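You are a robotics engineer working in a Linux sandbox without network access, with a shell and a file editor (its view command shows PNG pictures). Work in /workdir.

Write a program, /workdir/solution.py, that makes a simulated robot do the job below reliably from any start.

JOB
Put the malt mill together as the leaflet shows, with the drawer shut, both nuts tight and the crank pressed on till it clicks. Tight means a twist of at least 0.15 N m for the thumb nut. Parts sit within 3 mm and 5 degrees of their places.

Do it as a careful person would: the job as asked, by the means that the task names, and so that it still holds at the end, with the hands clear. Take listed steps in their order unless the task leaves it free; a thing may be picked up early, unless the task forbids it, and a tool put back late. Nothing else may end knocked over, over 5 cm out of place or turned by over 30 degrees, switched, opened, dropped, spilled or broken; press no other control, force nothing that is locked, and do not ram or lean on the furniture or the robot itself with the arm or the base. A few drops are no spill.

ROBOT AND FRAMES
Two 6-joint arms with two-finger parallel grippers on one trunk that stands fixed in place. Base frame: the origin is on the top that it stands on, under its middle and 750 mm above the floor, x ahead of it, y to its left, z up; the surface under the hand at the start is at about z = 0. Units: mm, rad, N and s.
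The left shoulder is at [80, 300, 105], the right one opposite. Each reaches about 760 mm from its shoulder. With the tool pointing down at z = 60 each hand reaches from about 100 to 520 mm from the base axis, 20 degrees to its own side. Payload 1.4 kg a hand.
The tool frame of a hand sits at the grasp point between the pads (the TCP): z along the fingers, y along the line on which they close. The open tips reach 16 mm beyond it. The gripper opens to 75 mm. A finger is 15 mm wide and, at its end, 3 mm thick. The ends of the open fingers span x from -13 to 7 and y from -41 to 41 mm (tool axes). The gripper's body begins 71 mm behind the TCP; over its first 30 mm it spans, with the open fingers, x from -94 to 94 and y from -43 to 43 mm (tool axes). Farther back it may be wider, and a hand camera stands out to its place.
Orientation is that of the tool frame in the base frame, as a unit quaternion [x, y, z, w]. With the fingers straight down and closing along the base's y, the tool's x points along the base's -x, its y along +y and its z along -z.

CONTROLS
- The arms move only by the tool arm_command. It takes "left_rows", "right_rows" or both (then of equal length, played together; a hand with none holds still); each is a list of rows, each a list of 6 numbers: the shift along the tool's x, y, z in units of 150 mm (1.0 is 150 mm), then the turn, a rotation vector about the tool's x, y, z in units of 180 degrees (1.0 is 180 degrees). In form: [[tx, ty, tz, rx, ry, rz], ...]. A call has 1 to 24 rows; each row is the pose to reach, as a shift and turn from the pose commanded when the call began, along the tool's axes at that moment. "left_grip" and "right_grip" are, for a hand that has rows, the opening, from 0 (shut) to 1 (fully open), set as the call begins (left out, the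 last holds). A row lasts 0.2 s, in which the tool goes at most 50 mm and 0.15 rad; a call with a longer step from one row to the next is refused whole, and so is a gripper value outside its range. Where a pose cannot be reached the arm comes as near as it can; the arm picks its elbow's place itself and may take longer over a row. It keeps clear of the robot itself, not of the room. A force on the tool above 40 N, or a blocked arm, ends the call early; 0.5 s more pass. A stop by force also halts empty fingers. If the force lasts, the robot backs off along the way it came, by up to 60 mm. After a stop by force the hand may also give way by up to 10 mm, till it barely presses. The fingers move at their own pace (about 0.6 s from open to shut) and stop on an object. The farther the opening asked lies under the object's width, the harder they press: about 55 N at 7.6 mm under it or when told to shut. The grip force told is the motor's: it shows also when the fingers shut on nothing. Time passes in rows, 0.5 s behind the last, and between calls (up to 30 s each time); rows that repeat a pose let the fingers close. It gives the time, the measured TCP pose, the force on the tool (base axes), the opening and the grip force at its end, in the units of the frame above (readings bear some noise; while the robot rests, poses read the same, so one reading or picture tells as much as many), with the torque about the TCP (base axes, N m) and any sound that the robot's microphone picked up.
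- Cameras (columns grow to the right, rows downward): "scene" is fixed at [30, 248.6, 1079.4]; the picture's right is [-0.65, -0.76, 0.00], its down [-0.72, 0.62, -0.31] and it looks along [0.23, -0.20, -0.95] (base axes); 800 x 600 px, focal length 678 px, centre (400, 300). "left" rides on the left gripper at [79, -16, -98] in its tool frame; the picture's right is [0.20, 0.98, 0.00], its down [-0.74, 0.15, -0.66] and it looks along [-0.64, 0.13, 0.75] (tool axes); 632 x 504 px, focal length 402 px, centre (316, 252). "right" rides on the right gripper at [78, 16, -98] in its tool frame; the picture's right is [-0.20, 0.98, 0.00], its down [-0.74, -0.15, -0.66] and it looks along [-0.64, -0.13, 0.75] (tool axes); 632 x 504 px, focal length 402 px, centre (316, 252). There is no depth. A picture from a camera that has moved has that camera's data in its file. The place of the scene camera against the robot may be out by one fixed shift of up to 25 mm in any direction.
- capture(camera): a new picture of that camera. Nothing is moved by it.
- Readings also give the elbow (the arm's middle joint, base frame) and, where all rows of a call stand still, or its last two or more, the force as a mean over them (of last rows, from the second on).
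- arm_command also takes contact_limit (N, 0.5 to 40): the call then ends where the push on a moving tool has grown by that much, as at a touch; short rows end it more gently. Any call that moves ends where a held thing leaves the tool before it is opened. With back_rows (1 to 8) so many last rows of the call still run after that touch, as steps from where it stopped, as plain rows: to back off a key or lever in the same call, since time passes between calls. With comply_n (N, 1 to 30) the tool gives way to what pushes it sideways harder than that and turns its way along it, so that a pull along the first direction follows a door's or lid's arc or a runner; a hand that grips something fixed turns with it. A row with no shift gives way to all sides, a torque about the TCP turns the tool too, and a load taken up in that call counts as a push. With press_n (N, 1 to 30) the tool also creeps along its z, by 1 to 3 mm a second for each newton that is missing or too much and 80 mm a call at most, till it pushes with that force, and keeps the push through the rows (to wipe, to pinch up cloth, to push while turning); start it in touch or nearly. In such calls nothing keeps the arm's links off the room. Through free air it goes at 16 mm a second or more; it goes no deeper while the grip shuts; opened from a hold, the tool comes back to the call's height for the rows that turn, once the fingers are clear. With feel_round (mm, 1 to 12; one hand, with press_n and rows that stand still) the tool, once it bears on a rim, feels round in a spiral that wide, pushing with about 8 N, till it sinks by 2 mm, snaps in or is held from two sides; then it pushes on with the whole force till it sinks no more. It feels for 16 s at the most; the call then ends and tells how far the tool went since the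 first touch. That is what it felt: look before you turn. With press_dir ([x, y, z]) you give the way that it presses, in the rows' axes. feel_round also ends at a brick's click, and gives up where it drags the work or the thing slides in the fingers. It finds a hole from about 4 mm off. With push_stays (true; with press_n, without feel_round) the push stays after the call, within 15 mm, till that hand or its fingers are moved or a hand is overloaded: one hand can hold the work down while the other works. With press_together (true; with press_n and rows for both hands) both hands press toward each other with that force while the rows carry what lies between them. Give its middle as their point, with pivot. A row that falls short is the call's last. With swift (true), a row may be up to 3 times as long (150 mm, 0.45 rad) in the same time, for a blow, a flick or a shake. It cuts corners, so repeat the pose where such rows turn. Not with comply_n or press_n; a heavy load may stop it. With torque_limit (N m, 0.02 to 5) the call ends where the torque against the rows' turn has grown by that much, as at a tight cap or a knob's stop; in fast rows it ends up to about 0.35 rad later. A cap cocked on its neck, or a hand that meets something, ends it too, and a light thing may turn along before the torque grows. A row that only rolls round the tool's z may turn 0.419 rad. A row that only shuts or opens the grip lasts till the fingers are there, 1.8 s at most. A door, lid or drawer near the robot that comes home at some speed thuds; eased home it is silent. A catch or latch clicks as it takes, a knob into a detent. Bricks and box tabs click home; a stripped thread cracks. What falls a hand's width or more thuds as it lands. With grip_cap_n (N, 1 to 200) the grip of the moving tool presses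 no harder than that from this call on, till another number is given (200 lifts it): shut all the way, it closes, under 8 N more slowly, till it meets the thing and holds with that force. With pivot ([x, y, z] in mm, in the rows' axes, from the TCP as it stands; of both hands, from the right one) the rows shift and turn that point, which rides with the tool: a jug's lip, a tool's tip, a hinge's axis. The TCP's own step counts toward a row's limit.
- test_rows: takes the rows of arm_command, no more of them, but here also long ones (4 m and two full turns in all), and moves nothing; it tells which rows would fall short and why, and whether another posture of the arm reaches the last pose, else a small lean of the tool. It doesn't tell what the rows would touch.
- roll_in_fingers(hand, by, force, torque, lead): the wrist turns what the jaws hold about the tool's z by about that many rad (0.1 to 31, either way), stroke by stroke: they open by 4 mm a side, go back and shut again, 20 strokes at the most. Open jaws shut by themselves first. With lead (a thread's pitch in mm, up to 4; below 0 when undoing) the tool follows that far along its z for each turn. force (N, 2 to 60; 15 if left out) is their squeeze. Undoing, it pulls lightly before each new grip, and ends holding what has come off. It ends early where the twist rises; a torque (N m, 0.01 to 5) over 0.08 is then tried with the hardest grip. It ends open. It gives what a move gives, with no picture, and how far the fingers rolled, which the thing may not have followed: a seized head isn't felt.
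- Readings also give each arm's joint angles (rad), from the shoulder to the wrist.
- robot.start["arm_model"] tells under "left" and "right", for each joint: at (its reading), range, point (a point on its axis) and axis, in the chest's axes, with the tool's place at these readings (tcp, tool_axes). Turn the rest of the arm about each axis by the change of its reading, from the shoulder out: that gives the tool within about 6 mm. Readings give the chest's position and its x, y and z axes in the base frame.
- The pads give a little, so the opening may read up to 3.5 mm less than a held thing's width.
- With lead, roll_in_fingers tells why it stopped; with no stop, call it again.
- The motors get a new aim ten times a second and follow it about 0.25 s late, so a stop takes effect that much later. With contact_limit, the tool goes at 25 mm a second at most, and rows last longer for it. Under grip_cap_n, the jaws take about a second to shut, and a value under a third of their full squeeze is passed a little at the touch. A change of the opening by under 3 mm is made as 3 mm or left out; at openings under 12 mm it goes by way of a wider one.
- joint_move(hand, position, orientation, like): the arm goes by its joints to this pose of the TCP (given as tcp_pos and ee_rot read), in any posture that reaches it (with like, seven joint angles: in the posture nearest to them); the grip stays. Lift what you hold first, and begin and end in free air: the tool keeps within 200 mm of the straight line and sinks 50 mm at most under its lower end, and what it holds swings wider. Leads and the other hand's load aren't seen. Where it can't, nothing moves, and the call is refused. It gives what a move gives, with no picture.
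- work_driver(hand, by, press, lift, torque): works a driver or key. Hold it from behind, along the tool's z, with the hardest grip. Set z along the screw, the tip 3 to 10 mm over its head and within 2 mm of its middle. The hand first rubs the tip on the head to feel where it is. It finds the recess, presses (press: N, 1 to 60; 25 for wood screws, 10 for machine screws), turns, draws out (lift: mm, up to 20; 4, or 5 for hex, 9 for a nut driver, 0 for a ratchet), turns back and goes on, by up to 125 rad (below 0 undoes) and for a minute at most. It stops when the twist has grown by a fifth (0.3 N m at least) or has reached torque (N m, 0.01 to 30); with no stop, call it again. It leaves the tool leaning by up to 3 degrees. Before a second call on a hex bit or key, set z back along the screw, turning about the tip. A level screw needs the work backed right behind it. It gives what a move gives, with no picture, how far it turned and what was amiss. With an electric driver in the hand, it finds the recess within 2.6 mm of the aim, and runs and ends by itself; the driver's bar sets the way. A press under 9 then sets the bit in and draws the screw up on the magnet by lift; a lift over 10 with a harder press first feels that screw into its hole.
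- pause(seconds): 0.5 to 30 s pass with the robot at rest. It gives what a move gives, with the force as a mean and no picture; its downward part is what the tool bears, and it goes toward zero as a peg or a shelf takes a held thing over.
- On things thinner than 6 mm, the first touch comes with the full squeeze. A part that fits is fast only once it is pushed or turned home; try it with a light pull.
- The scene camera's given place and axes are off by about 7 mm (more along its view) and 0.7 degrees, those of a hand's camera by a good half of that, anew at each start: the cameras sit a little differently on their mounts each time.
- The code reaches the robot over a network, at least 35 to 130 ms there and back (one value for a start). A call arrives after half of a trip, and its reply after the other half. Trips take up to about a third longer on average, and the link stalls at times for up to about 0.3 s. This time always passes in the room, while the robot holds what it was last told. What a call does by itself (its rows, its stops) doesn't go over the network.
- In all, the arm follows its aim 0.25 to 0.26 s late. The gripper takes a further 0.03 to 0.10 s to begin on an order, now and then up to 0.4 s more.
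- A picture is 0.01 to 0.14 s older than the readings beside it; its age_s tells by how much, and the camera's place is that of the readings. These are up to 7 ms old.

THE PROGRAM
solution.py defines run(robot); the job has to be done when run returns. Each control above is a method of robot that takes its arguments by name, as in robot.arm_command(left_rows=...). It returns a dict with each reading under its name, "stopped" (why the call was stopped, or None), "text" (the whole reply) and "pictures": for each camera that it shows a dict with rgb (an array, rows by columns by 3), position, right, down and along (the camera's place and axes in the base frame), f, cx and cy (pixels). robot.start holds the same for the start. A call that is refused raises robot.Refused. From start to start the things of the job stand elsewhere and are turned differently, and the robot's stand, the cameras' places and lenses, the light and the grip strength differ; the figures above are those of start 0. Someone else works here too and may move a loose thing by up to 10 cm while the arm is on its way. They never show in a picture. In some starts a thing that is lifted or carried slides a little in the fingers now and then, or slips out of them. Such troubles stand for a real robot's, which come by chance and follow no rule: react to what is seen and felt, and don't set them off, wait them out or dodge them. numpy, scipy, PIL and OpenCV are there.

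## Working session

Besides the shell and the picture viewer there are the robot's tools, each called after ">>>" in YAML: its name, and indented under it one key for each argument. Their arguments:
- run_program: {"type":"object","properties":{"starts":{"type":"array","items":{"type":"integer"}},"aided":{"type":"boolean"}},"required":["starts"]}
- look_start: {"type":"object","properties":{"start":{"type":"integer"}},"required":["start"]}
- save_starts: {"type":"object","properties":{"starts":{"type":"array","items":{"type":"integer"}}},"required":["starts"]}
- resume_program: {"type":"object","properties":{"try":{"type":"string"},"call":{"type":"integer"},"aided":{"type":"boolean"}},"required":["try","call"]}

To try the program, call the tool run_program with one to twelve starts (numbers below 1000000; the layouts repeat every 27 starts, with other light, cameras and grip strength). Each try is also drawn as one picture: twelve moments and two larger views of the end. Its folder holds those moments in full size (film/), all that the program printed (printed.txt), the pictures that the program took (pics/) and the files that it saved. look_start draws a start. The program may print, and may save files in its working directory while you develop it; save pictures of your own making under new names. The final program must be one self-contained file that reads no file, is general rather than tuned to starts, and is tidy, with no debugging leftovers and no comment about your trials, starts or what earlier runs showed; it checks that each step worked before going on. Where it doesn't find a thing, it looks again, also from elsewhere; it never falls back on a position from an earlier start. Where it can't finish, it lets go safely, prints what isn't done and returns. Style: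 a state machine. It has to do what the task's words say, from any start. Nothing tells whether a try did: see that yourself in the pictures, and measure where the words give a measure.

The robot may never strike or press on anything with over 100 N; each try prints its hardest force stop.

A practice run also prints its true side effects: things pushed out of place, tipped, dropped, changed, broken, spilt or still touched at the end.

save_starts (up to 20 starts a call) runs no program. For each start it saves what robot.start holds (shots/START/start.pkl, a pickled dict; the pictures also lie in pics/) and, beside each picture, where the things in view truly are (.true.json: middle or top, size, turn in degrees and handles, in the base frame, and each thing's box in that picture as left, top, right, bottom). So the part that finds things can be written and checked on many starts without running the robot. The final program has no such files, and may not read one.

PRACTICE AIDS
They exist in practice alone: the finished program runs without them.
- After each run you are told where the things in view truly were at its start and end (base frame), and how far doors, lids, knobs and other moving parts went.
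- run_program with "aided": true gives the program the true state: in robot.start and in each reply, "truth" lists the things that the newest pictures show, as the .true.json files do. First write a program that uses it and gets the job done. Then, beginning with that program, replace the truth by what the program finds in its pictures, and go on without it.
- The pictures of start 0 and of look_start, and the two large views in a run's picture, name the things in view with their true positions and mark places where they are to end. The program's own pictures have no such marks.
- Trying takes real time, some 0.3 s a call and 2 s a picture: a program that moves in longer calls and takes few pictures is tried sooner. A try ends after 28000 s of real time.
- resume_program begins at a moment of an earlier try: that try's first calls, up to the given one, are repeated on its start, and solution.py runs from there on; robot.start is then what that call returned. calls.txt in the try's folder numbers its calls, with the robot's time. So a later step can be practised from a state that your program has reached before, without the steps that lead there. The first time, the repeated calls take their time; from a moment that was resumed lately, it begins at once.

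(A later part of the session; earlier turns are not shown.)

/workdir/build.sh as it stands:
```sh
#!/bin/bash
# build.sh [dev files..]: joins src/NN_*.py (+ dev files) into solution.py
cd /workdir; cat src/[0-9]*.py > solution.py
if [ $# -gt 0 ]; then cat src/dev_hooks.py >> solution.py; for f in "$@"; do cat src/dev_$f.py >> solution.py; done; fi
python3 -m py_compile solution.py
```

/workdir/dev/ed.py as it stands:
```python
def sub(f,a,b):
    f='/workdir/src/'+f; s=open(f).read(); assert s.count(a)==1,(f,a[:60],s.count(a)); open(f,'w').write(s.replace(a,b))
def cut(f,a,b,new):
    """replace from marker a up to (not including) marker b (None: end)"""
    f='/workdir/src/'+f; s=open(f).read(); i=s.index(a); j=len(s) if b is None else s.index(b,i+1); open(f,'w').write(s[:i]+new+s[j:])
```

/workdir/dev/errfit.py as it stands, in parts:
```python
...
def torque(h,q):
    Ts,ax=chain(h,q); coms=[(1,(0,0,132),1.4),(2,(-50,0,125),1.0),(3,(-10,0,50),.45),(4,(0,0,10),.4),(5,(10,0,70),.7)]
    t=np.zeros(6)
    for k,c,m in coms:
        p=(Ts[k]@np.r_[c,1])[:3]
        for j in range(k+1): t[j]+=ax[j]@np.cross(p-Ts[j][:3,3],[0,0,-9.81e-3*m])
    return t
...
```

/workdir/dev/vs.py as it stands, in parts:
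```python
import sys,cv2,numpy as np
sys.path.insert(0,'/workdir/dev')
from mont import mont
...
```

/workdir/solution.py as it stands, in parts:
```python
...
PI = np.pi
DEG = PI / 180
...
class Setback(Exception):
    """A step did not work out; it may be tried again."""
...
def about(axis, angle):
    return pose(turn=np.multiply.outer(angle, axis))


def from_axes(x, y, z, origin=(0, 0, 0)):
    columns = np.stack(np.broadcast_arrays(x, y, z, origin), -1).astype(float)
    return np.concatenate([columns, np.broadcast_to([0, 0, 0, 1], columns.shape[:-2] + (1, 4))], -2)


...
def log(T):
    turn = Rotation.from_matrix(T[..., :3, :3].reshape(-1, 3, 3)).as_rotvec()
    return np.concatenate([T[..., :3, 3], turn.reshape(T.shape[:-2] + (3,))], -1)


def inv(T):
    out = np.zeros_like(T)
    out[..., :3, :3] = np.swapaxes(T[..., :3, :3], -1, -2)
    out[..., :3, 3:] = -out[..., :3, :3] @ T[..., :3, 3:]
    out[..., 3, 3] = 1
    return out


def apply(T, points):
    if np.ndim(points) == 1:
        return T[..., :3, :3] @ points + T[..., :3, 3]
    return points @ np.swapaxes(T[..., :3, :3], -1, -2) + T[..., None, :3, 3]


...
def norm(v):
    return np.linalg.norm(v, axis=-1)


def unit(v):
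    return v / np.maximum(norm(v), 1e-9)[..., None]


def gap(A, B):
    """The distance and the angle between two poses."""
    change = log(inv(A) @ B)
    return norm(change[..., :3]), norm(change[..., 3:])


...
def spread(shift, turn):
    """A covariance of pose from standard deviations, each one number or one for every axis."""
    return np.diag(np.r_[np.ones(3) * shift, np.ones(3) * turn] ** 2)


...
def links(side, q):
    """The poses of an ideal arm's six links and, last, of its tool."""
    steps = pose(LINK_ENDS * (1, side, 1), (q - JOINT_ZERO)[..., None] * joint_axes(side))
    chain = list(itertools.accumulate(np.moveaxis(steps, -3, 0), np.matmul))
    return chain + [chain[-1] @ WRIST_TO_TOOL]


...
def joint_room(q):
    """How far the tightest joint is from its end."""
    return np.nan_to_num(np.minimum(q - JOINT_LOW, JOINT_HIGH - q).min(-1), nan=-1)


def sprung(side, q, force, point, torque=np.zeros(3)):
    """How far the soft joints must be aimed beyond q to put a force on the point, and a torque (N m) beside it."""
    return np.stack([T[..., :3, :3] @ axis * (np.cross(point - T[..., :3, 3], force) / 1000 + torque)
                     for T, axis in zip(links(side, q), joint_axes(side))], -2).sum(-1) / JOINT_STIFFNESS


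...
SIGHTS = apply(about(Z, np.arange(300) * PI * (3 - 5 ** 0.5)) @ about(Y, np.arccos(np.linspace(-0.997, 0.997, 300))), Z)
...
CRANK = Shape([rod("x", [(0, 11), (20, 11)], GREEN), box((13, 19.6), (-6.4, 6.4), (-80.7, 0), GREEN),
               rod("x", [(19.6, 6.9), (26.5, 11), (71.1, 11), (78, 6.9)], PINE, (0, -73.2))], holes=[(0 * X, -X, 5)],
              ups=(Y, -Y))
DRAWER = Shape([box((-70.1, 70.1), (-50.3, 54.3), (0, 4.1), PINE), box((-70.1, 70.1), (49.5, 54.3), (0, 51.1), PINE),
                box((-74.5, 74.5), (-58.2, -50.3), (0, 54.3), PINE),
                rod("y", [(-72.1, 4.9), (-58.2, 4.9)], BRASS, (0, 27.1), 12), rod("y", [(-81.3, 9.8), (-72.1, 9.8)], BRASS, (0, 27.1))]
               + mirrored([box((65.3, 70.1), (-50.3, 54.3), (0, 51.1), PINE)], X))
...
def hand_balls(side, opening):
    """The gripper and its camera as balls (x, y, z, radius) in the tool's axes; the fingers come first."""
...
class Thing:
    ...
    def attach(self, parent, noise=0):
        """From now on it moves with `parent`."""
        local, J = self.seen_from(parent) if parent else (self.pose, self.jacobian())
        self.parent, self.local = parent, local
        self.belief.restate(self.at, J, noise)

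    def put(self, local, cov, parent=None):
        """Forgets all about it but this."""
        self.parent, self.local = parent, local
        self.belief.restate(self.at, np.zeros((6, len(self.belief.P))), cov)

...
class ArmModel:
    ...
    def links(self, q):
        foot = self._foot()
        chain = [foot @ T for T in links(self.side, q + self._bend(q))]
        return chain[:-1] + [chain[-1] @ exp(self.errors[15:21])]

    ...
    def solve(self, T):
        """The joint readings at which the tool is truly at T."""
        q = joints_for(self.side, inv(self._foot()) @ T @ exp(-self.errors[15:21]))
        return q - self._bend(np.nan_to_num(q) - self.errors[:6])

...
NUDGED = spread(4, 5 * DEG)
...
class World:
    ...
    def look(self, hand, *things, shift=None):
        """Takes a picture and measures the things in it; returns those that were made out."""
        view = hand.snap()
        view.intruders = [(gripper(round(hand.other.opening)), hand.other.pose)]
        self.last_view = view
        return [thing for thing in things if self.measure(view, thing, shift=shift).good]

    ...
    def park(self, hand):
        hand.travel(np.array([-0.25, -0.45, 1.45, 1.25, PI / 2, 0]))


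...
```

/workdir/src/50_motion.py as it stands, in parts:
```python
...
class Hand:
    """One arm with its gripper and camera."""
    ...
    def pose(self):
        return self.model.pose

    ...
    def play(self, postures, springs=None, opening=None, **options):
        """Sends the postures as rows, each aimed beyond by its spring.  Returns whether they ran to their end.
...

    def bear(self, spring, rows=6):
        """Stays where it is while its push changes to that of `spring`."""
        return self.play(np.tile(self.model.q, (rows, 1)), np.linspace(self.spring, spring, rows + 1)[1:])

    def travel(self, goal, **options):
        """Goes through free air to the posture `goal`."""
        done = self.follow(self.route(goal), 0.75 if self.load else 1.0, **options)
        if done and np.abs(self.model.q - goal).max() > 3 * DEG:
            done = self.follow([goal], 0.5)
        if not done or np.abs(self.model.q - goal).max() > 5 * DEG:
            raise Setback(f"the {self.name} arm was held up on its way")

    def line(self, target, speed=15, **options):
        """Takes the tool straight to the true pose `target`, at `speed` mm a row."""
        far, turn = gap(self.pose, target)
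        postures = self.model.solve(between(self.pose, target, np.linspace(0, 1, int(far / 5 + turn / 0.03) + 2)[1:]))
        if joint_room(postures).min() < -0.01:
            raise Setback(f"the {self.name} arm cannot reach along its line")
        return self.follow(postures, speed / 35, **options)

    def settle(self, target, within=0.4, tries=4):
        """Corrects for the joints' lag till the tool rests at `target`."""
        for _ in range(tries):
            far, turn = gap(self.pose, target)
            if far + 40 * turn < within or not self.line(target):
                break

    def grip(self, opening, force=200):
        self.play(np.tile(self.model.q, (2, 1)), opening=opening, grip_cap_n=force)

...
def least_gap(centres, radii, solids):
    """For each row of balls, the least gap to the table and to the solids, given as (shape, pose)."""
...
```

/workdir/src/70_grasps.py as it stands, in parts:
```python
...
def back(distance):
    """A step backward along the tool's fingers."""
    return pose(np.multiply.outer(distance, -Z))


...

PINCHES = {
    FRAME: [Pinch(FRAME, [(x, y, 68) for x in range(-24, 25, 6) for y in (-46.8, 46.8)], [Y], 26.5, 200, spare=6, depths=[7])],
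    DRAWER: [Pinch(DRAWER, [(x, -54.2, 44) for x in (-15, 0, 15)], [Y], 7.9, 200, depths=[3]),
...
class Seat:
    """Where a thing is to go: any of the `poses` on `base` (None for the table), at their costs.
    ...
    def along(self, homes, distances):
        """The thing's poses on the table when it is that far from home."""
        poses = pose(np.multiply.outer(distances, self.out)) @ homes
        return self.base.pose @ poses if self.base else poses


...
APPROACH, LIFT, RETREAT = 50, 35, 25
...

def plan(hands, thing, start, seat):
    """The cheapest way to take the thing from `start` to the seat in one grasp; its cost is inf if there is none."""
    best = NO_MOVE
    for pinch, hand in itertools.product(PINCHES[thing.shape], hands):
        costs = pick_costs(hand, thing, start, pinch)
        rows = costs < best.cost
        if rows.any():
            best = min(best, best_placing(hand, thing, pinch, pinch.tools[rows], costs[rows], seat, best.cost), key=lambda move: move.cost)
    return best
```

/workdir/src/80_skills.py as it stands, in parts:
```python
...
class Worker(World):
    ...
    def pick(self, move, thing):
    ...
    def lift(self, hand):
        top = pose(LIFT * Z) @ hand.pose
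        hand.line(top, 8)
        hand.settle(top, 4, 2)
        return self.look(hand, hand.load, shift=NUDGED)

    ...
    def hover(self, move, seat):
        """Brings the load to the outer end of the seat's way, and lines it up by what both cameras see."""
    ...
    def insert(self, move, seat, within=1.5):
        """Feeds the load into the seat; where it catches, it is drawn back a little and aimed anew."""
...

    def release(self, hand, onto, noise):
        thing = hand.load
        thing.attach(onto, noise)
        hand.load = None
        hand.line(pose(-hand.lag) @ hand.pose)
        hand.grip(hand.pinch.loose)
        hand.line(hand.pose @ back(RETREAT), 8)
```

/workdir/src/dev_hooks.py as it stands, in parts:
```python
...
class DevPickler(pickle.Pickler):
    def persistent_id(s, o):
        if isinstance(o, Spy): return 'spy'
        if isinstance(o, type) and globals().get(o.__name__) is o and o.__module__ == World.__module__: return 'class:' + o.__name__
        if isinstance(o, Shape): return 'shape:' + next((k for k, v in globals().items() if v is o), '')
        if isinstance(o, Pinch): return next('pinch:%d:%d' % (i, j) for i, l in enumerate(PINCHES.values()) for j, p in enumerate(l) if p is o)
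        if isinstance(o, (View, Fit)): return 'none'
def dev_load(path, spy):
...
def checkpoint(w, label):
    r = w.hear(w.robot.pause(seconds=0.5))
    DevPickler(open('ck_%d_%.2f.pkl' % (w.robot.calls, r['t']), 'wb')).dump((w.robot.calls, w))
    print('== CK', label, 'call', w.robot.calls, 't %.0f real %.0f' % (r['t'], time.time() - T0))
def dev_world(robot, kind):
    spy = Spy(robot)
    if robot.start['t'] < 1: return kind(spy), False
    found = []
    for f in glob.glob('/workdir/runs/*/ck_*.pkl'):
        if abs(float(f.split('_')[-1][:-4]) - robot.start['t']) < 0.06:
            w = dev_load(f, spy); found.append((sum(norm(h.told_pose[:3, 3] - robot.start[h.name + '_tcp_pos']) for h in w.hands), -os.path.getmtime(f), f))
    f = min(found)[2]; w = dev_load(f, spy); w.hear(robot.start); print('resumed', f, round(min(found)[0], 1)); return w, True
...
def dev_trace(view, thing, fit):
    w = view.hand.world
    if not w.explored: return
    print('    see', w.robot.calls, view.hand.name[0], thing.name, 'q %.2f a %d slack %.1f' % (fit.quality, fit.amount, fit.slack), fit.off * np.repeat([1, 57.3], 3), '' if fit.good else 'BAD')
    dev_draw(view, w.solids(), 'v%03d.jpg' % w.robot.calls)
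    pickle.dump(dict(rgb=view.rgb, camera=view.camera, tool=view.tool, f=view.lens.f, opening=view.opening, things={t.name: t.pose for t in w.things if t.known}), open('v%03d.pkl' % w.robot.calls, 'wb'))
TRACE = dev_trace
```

>>> resume_program:
  try: "011_start0"
  call: 55
  aided: true

```text
start 0: the program crashed; ended at 151 s after 10 calls; force stops 0; side effects: none; picture: runs/025_start0/film.png
truly, at the start (base frame, mm): malt mill frame middle [344.0, 25.0, 77.0], turned 21.0 degrees; short roller middle [265.0, -267.0, 30.0], turned -90.0 degrees; drive roller middle [288.0, -332.0, 30.0], turned -90.0 degrees; bearing cap middle [440.0, -200.0, 28.0], turned -90.0 degrees; bearing cap middle [440.0, -255.0, 28.0], turned -90.0 degrees; mill hopper middle [404.0, 217.0, 80.0], turned -94.0 degrees; hopper lid middle [450.0, 407.0, 36.0], turned -103.0 degrees; grist drawer middle [244.0, 274.0, 36.0], turned -94.0 degrees; thumb nut middle [395.0, -145.0, 9.0], turned 5.0 degrees; thumb nut middle [333.0, -191.0, 16.0], turned -26.0 degrees; mill crank middle [442.0, -344.0, 19.0], turned 0.0 degrees; roller board middle [350.0, -275.0, 20.0], turned -90.0 degrees; hopper board middle [329.0, 298.0, 9.0], turned -94.0 degrees; malt mill leaflet middle [639.0, 73.0, 133.0], turned -94.0 degrees
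truly, at the end (base frame, mm): malt mill frame middle [344.0, 25.0, 77.0], turned 21.0 degrees; short roller middle [265.0, -267.0, 30.0], turned -90.0 degrees; drive roller middle [288.0, -332.0, 30.0], turned -90.0 degrees; bearing cap middle [440.0, -200.0, 28.0], turned -90.0 degrees; bearing cap middle [440.0, -255.0, 28.0], turned -90.0 degrees; mill hopper middle [404.0, 217.0, 80.0], turned -94.0 degrees; hopper lid middle [450.0, 407.0, 36.0], turned -103.0 degrees; grist drawer middle [244.0, 274.0, 36.0], turned -94.0 degrees; thumb nut middle [395.0, -145.0, 9.0], turned 5.0 degrees; thumb nut middle [333.0, -191.0, 16.0], turned -26.0 degrees; mill crank middle [442.0, -344.0, 19.0], turned 0.0 degrees; roller board middle [350.0, -275.0, 20.0], turned -90.0 degrees; malt mill leaflet middle [639.0, 73.0, 133.0], turned -94.0 degrees; hopper board middle [329.0, 298.0, 9.0], turned -94.0 degrees
resumed /workdir/runs/011_start0/ck_55_136.20.pkl 0.4
1.1453543010032605 right [[ -1.    0.    0.3  -7.8]
 [  0.    1.    0.  -46.8]
 [ -0.3   0.   -1.   74.8]
 [  0.    0.    0.    1. ]]
   gripped frame 29.9 26.5
Traceback (most recent call last):
  File "solution.py", line 1683, in run
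    w.pick(m, f); checkpoint(w, 'frame held')
    ~~~~~~^^^^^^
  File "solution.py", line 1538, in pick
    raise Setback(f"the fingers missed the {thing.name}")
<run_path>.Setback: the fingers missed the frame
```

```bash
cd /workdir; sed -i 's/for y in (-46.8, 46.8)\], \[Y\], 26.5, 200/for y in (-45.5, 45.5)], [Y], 30, 200/' src/70_grasps.py; ./build.sh b
```

```text
(no output)
```

>>> resume_program:
  try: "011_start0"
  call: 55
  aided: true

```text
start 0: the program ran to its end; ended at 175 s after 34 calls; force stops 0; side effects: malt frame is still touched; picture: runs/026_start0/film.png
truly, at the start (base frame, mm): malt mill frame middle [344.0, 25.0, 77.0], turned 21.0 degrees; short roller middle [265.0, -267.0, 30.0], turned -90.0 degrees; drive roller middle [288.0, -332.0, 30.0], turned -90.0 degrees; bearing cap middle [440.0, -200.0, 28.0], turned -90.0 degrees; bearing cap middle [440.0, -255.0, 28.0], turned -90.0 degrees; mill hopper middle [404.0, 217.0, 80.0], turned -94.0 degrees; hopper lid middle [450.0, 407.0, 36.0], turned -103.0 degrees; grist drawer middle [244.0, 274.0, 36.0], turned -94.0 degrees; thumb nut middle [395.0, -145.0, 9.0], turned 5.0 degrees; thumb nut middle [333.0, -191.0, 16.0], turned -26.0 degrees; mill crank middle [442.0, -344.0, 19.0], turned 0.0 degrees; roller board middle [350.0, -275.0, 20.0], turned -90.0 degrees; hopper board middle [329.0, 298.0, 9.0], turned -94.0 degrees; malt mill leaflet middle [639.0, 73.0, 133.0], turned -94.0 degrees
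truly, at the end (base frame, mm): malt mill frame middle [203.0, 29.0, 77.0], turned 69.0 degrees; short roller middle [265.0, -267.0, 30.0], turned -90.0 degrees; drive roller middle [288.0, -332.0, 30.0], turned -90.0 degrees; bearing cap middle [440.0, -200.0, 28.0], turned -90.0 degrees; bearing cap middle [440.0, -255.0, 28.0], turned -90.0 degrees; mill hopper middle [404.0, 217.0, 80.0], turned -94.0 degrees; hopper lid middle [450.0, 407.0, 36.0], turned -103.0 degrees; grist drawer middle [244.0, 274.0, 36.0], turned -94.0 degrees; thumb nut middle [395.0, -145.0, 9.0], turned 5.0 degrees; mill crank middle [442.0, -344.0, 19.0], turned 0.0 degrees; roller board middle [350.0, -275.0, 20.0], turned -90.0 degrees; hopper board middle [329.0, 298.0, 9.0], turned -94.0 degrees; malt mill leaflet middle [639.0, 73.0, 133.0], turned -94.0 degrees
resumed /workdir/runs/011_start0/ck_55_136.20.pkl 0.4
1.1677407067560241 right [[ -0.9   0.    0.4  -2.7]
 [  0.    1.    0.  -45.5]
 [ -0.4   0.   -0.9  74.5]
 [  0.    0.    0.    1. ]]
   gripped frame 29.9 30
== CK frame held call 64 t 149 real 28
[-9.3  0.4  0. ] [0.  0.  0.6]
[-5.1  2.2 -0.8  0.1  0.6  0.9] [ 4.6  1.8 11.7] [-5.  -0.8 -9.9] 29.9 [([344.0, 25.0, 77.0], 21.0, 0)] 1
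[13.8 -6.1 -0.8 -0.5 -0.8 -4.1] [10.4 -2.8  7.4] [  1.9   4.5 -12.8] 30.4 [([344.0, 25.0, 77.0], 22.0, 0)] 1
[14.2 -2.  -1.7 -0.1  0.9  0.4] [11.7  1.9  0.1] [ 0.1 -0.8 -8.7] 30.7 [([322.0, 34.0, 77.0], 35.0, 0)] 1
[-9.7  3.8 -0.3  0.2  1.1  2.8] [13.2  5.9 -2.4] [-1.2 -1.6 -8.8] 30.2 [([279.0, 25.0, 77.0], 45.0, 0)] 1
[-5.4 -0.   0.2  0.   1.1  0. ] [12.6  2.6 -1.1] [-1.4  1.6 -7.5] 29.9 [([265.0, 26.0, 77.0], 49.0, 0)] 1
[ 6.1 -1.7  3.7 -0.7 -1.6  2. ] [15.   4.2 -0.9] [-7.6  7.2 -3.2] 29.9 [([249.0, 34.0, 81.0], 59.0, 3)] 1
[ 14.4 -10.    5.6  -2.3  -3.    0.5] [16.7  1.2  7.6] [-10.8  11.5  -0.3] 29.9 [([237.0, 39.0, 85.0], 65.0, 5)] 1
[-0.6  5.5  0.1  0.4  0.4  1. ] [13.7  4.   0.6] [-10.5   4.6  -0.5] 29.9 [([200.0, 35.0, 78.0], 73.0, 1)] 1
[ 1.4  0.5  1.   0.1 -0.2 -0.5] [15.8  5.1  2.8] [-12.    6.1   0.1] 29.9 [([198.0, 35.0, 79.0], 74.0, 1)] 1
[-1.1 -6.7 -0.4  0.1  0.7 -5. ] [9.9 4.3 3.4] [-5.4  9.6 -0.1] 29.9 [([203.0, 31.0, 77.0], 69.0, 0)] 1
[-1.7 -7.5 -0.   0.1  0.6 -5.8] [ 2.8  3.2 -0.2] [-1.7  1.1 -1. ] 33.6 [([203.0, 29.0, 77.0], 69.0, 0)] 1
== CK moved call 89 t 175 real 71
```

```bash
cd /workdir
cd dev; python3 - <<'E'
from ed import *
f='50_motion.py'
sub(f,'''    def bear(self, spring, rows=6):
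        """Stays where it is while its push changes to that of `spring`."""
        return self.play(np.tile(self.model.q, (rows, 1)), np.linspace(self.spring, spring, rows + 1)[1:])
''','''    def exert(self, tools, force, torque=np.zeros(3), ahead=0):
        """Moves through the true poses `tools` while its push changes to this force, `ahead` mm beyond the TCP, and this torque."""
        q, now = self.model.solve(tools), self.model.q
        if joint_room(q).min() < -0.03:
            raise Setback(f"the {self.name} arm cannot reach along its line")
        self.spring = sprung(self.side, now, -self.force, self.told_pose[:3, 3], -self.torque)
        springs = sprung(self.side, q, force, apply(links(self.side, q)[-1], ahead * Z), torque)
        extra = int(np.abs(springs[0] - self.spring).max() / 0.04)
        q, springs = np.vstack([np.tile(now, (extra, 1)), q]), np.vstack([np.linspace(self.spring, springs[0], extra + 1)[1:], springs])
        return self.play(q, springs)

    def relax(self):
        """Stops pushing."""
        for _ in range(2):
            self.exert(self.pose[None], np.zeros(3))
''')
f='70_grasps.py'
sub(f,'''PINCHES = {''','''class Poke:
    """One way to push a shape: with the tips of the shut fingers on the point, along `way`."""
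    wide = loose = shut = cost = 0
    STAND_OFF = 6

    def __init__(self, shape, point, way):
        fingers = SIGHTS[SIGHTS @ way > 0.2]
        first = unit(np.cross(fingers, (1, 2, 3)))
        tools = (from_axes(first, np.cross(fingers, first), fingers, point)[:, None] @ about(Z, np.arange(12) * PI / 6)).reshape(-1, 4, 4)
        tips = apply(tools, hand_balls(1, 0)[:12, :3]) - point - 16 * tools[:, None, :3, 2]
        first_tip = tips[np.arange(len(tips)), (tips @ way).argmax(1)]
        tools = pose(-0.5 * first_tip - (0.5 * first_tip @ way + self.STAND_OFF)[:, None] * way) @ tools @ back(16)
        balls = hand_balls(1, 0)
        room = least_gap(apply(tools, balls[:, :3]) + 1000 * Z, balls[:, 3], [(shape, pose(1000 * Z))])
        self.tools = tools[room > self.STAND_OFF - 0.5]
        self.cost = 2 * (1 - self.tools[:, :3, 2] @ way)


POKES = {DRAWER: [Poke(DRAWER, np.array([0, -81.3, 27.1]), Y)], CRANK: [Poke(CRANK, 20 * X, -X)]}
PINCHES = {''')
sub(f,"def plan(hands, thing, start, seat):","def plan(hands, thing, start, seat, ways=PINCHES):")
sub(f,"itertools.product(PINCHES[thing.shape], hands)","itertools.product(ways[thing.shape], hands)")
sub(f,"    wide = loose = shut = cost = 0\n","    wide = loose = shut = 0\n")
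f='80_skills.py'
cut(f,"    def release(self",None,'''    def release(self, hand, onto, noise):
        thing = hand.load
        thing.attach(onto, noise)
        hand.load = None
        hand.line(pose(-hand.lag) @ hand.pose)
        hand.grip(hand.pinch.loose)
        hand.line(hand.pose @ back(RETREAT), 8)

    def push(self, move, thing, seat, most):
        """Pushes a thing that is part way in its seat home with the fingertips, with `most` N at the most."""
        hand, way = move.hand, -seat.base.pose[:3, :3] @ seat.out
        hand.travel(hand.model.solve(thing.pose @ move.grasp @ back(APPROACH)), opening=0)
        self.look(hand, seat.base, thing, shift=NUDGED)
        hand.line(thing.pose @ move.grasp @ back(10), 10)
        self.look(hand, seat.base, thing)
        hand.settle(thing.pose @ move.grasp, 1.5, 3)
        goal = pose((Poke.STAND_OFF + 2) * way) @ seat.along(move.home, 0) @ move.grasp
        force, last = 0, np.inf
        for _ in range(60):
            left = (goal[:3, 3] - hand.pose[:3, 3]) @ way
            force = max(-hand.force @ way, 0) + 2 * (last - left < 1.5)
            if TRACE: print('      left %.1f' % left, 'off', hand.pose[:3, 3] - goal[:3, 3] + left * way, '%.1f' % (gap(goal, hand.pose)[1] / DEG), 'F', hand.force.round(), hand.torque * 10)
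            if left < 0.3 or force > most:
                break
            step = min(left, 8 if left > 12 else 3)
            if not hand.exert(pose(np.outer(np.linspace(0, step, 4)[1:] - left, way)) @ goal, force * way, ahead=16):
                break
            last = left
        hand.relax()
        hand.line(pose(-8 * way) @ hand.pose @ back(15), 8)
''')
sub('dev_hooks.py',"        if isinstance(o, (View, Fit))","        if isinstance(o, (View, Fit, Poke))")
E
cd ..; cat > src/dev_a.py <<'E'
def tr(r, n): return [(t['centre'], t['yaw'], t['tilt']) for t in r.now if n in t['name']]
def run(robot):
    w, resumed = dev_world(robot, Worker); f = w.frame; t = w.drawer
    for h in w.hands: h.line(h.pose @ back(30)) if h.pose[2, 3] < 150 else 0
    seat = Seat(f, pose((0, -9.7, 8.3)), (0, -122, 0), [45, 55, 65, 75])
    m = plan(w.hands, t, t.pose, seat); print(t.name, m.cost, m.hand.name, m.grasp, m.short)
    w.park(m.hand.other)
    w.pick(m, t); w.lift(m.hand); print(m.hand.force)
    w.hover(m, seat); checkpoint(w, 'hover'); w.insert(m, seat)
    w.release(m.hand, f, spread(1, .01)); w.look(m.hand, f, t, shift=NUDGED); print(log(inv(m.home) @ t.local) * np.repeat([1, 57.3], 3))
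    checkpoint(w, t.name)
    seat = Seat(f, pose((0, -9.7, 7.4)), (0, -m.short, 0))
    m = plan(w.hands, t, t.pose, seat, POKES); print(m.cost, m.hand.name, m.grasp)
    w.park(m.hand.other); w.push(m, t, seat, 12)
    t.put(m.home, spread((1, 3, .5), .01), f); w.look(m.hand, f, t, shift=NUDGED); print(log(inv(m.home) @ t.local) * np.repeat([1, 57.3], 3))
    checkpoint(w, 'shut')
E
python3 - <<'E'
import sys; sys.path.insert(0,'/workdir/dev')
from ed import *
sub('dev_hooks.py',"    print('    see', w.robot.calls,","    if not fit.good or fit.quality < .4 or norm(fit.off[:3]) > 2.5 or norm(fit.off[3:]) > 1.5 * DEG: print('    see', w.robot.calls,")
E
./build.sh a; python3 -c "
from solution import *
print([len(p.tools) for l in POKES.values() for p in l])"
```

```text
[571, 439]
```

>>> resume_program:
  try: "026_start0"
  call: 89

```text
start 0: the program crashed; ended at 297 s after 107 calls; force stops 0; side effects: malt drawer is still touched; picture: runs/027_start0/film.png
truly, at the start (base frame, mm): malt mill frame middle [344.0, 25.0, 77.0], turned 21.0 degrees; short roller middle [265.0, -267.0, 30.0], turned -90.0 degrees; drive roller middle [288.0, -332.0, 30.0], turned -90.0 degrees; bearing cap middle [440.0, -200.0, 28.0], turned -90.0 degrees; bearing cap middle [440.0, -255.0, 28.0], turned -90.0 degrees; mill hopper middle [404.0, 217.0, 80.0], turned -94.0 degrees; hopper lid middle [450.0, 407.0, 36.0], turned -103.0 degrees; grist drawer middle [244.0, 274.0, 36.0], turned -94.0 degrees; thumb nut middle [395.0, -145.0, 9.0], turned 5.0 degrees; thumb nut middle [333.0, -191.0, 16.0], turned -26.0 degrees; mill crank middle [442.0, -344.0, 19.0], turned 0.0 degrees; roller board middle [350.0, -275.0, 20.0], turned -90.0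 degrees; hopper board middle [329.0, 298.0, 9.0], turned -94.0 degrees; malt mill leaflet middle [639.0, 73.0, 133.0], turned -94.0 degrees
truly, at the end (base frame, mm): malt mill frame middle [205.0, 22.0, 77.0], turned 73.0 degrees; short roller middle [265.0, -267.0, 30.0], turned -90.0 degrees; drive roller middle [288.0, -332.0, 30.0], turned -90.0 degrees; bearing cap middle [440.0, -200.0, 28.0], turned -90.0 degrees; bearing cap middle [440.0, -255.0, 28.0], turned -90.0 degrees; mill hopper middle [404.0, 217.0, 80.0], turned -94.0 degrees; hopper lid middle [450.0, 407.0, 36.0], turned -103.0 degrees; grist drawer middle [287.0, -4.0, 36.0], turned 73.0 degrees; thumb nut middle [395.0, -145.0, 9.0], turned 5.0 degrees; thumb nut middle [333.0, -191.0, 16.0], turned -26.0 degrees; mill crank middle [442.0, -344.0, 19.0], turned 0.0 degrees; roller board middle [350.0, -275.0, 20.0], turned -90.0 degrees; hopper board middle [329.0, 298.0, 9.0], turned -94.0 degrees; malt mill leaflet middle [639.0, 73.0, 133.0], turned -94.0 degrees
0.  -0.1  0.5] 0.2 lag [-1.3  0.5 -0.4] F [ 3. -3. -2.]
      left 42.4 off [-0.1 -0.2  0.1] 0.1 lag [-0.8  0.6 -0.2] F [ 3. -2.  1.]
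      left 38.6 off [0.  0.1 0.5] 0.3 lag [-1.   0.5 -0.6] F [ 4. -3.  1.]
      left 35.4 off [-0.  -0.   0.4] 0.2 lag [-1.9  0.8 -0.8] F [ 3. -3.  0.]
      left 30.7 off [-0.  -0.1  0.1] 0.2 lag [-1.3  0.8 -0.7] F [ 4. -3.  1.]
      left 27.9 off [-0.  -0.1  0.5] 0.3 lag [-2.3  1.2 -1.2] F [ 2. -4.  3.]
      left 22.7 off [-0.2 -0.6 -0.1] 0.4 lag [-1.1  1.5 -0.9] F [ 4. -1.  2.]
      left 18.7 off [-0.  -0.1  0.5] 0.4 lag [-1.2  1.4 -1.4] F [ 4. -4.  3.]
      left 15.5 off [-0.  -0.1  0.1] 0.1 lag [-2.   1.8 -1.4] F [ 0.  1. -0.]
      left 11.3 off [0.1 0.2 0. ] 0.1 lag [-1.8  1.5 -1.4] F [ 3. -2.  2.]
      left 8.3 off [0.  0.  0.3] 0.1 lag [-2.9  1.9 -1.7] F [ 3. -3.  2.]
    see 174 l frame q 0.68 a 58 slack 16.4 [-3.6  3.9  3.8  3.4  1.   0.6] 
    caught [ 2.8 -2.9  1.1 -3.3 -0.8 -0.7]
      left 12.1 off [0.4 1.5 0.2] 0.6 lag [0. 0. 0.] F [ 3. -2. 11.]
      left 10.5 off [-0.  -0.   0.1] 0.8 lag [-2.2  1.4  0.1] F [ 4. -3. 11.]
      left 9.6 off [-0.1 -0.2 -0.1] 1.4 lag [-5.1  2.6  0.3] F [ 5. -1. 11.]
    see 182 r frame q 0.57 a 71 slack 16.8 [ 3.1 -4.2 -3.4 -3.4 -0.9 -0.6] 
    see 183 l frame q 0.69 a 54 slack 16.4 [-7.5  5.3  3.5  4.1 -1.1 -0.8] 
    see 183 l drawer q 0.53 a 135 slack 11.9 [ 1.2  1.   1.   1.2 -1.2 -0.5] 
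    caught [ 8.3 -2.1  1.1 -0.6  0.9  0.5]
      left 10.5 off [1.8 6.  0.2] 1.9 lag [0. 0. 0.] F [ 2. 11. 14.]
      left 10.0 off [1.7 5.5 0.3] 1.5 lag [-4.3 -2.  -0.3] F [ 6. 11. 13.]
    see 190 r frame q 0.42 a 64 slack 16.5 [ 4.8 -1.5 -0.7 -2.7  0.6  3.3] 
    see 190 r drawer q 0.60 a 154 slack 12.0 [ 1.6 -1.8  1.6 -0.5  2.5  0.4] 
    see 191 l frame q 0.74 a 48 slack 16.5 [-3.5  1.9  0.3  2.5  1.6 -2.5] 
    see 191 l drawer q 0.58 a 130 slack 12.0 [-3.   1.6 -0.7  0.7  0.2 -0.4] 
    caught [ 1.2 -1.3  0.7 -0.3 -0.7 -0.7]
Traceback (most recent call last):
  File "solution.py", line 1740, in run
    w.hover(m, seat); checkpoint(w, 'hover'); w.insert(m, seat)
                                              ~~~~~~~~^^^^^^^^^
  File "solution.py", line 1627, in insert
    raise Setback(f"the {thing.name} does not go in")
<run_path>.Setback: the drawer does not go in
```

```bash
cd /workdir; ls; wc -l src/*.py dev/*.py; cat build.sh
```

```text
__pycache__
build.sh
comb
dev
m0.png
m1.png
pics
runs
shots
solution.py
src
start0
tab.py
   168 src/10_geometry.py
   254 src/20_shapes.py
   148 src/30_belief.py
   263 src/40_vision.py
   246 src/50_motion.py
   287 src/60_world.py
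   152 src/70_grasps.py
   140 src/80_skills.py
    16 src/dev_a.py
    20 src/dev_b.py
    73 src/dev_hooks.py
     7 src/dev_survey.py
    85 dev/base.py
    17 dev/col.py
    19 dev/col2.py
    23 dev/det.py
   112 dev/dimfit.py
    16 dev/ds.py
     5 dev/ed.py
    43 dev/errfit.py
    25 dev/errfit2.py
    21 dev/fake.py
    48 dev/fingfit.py
    24 dev/g4.py
    16 dev/initcams.py
    18 dev/kin0.py
    19 dev/lay.py
    54 dev/models0.py
    14 dev/mont.py
    37 dev/ortho.py
    37 dev/pl.py
    63 dev/sfm.py
    78 dev/shape.py
     6 dev/t1.py
    12 dev/t2.py
    16 dev/t3.py
    10 dev/t4.py
    15 dev/t5.py
    28 dev/tomo.py
    55 dev/tru.py
    11 dev/vs.py
    16 dev/ws.py
  2717 total
#!/bin/bash
# build.sh [dev files..]: joins src/NN_*.py (+ dev files) into solution.py
cd /workdir; cat src/[0-9]*.py > solution.py
if [ $# -gt 0 ]; then cat src/dev_hooks.py >> solution.py; for f in "$@"; do cat src/dev_$f.py >> solution.py; done; fi
python3 -m py_compile solution.py
```

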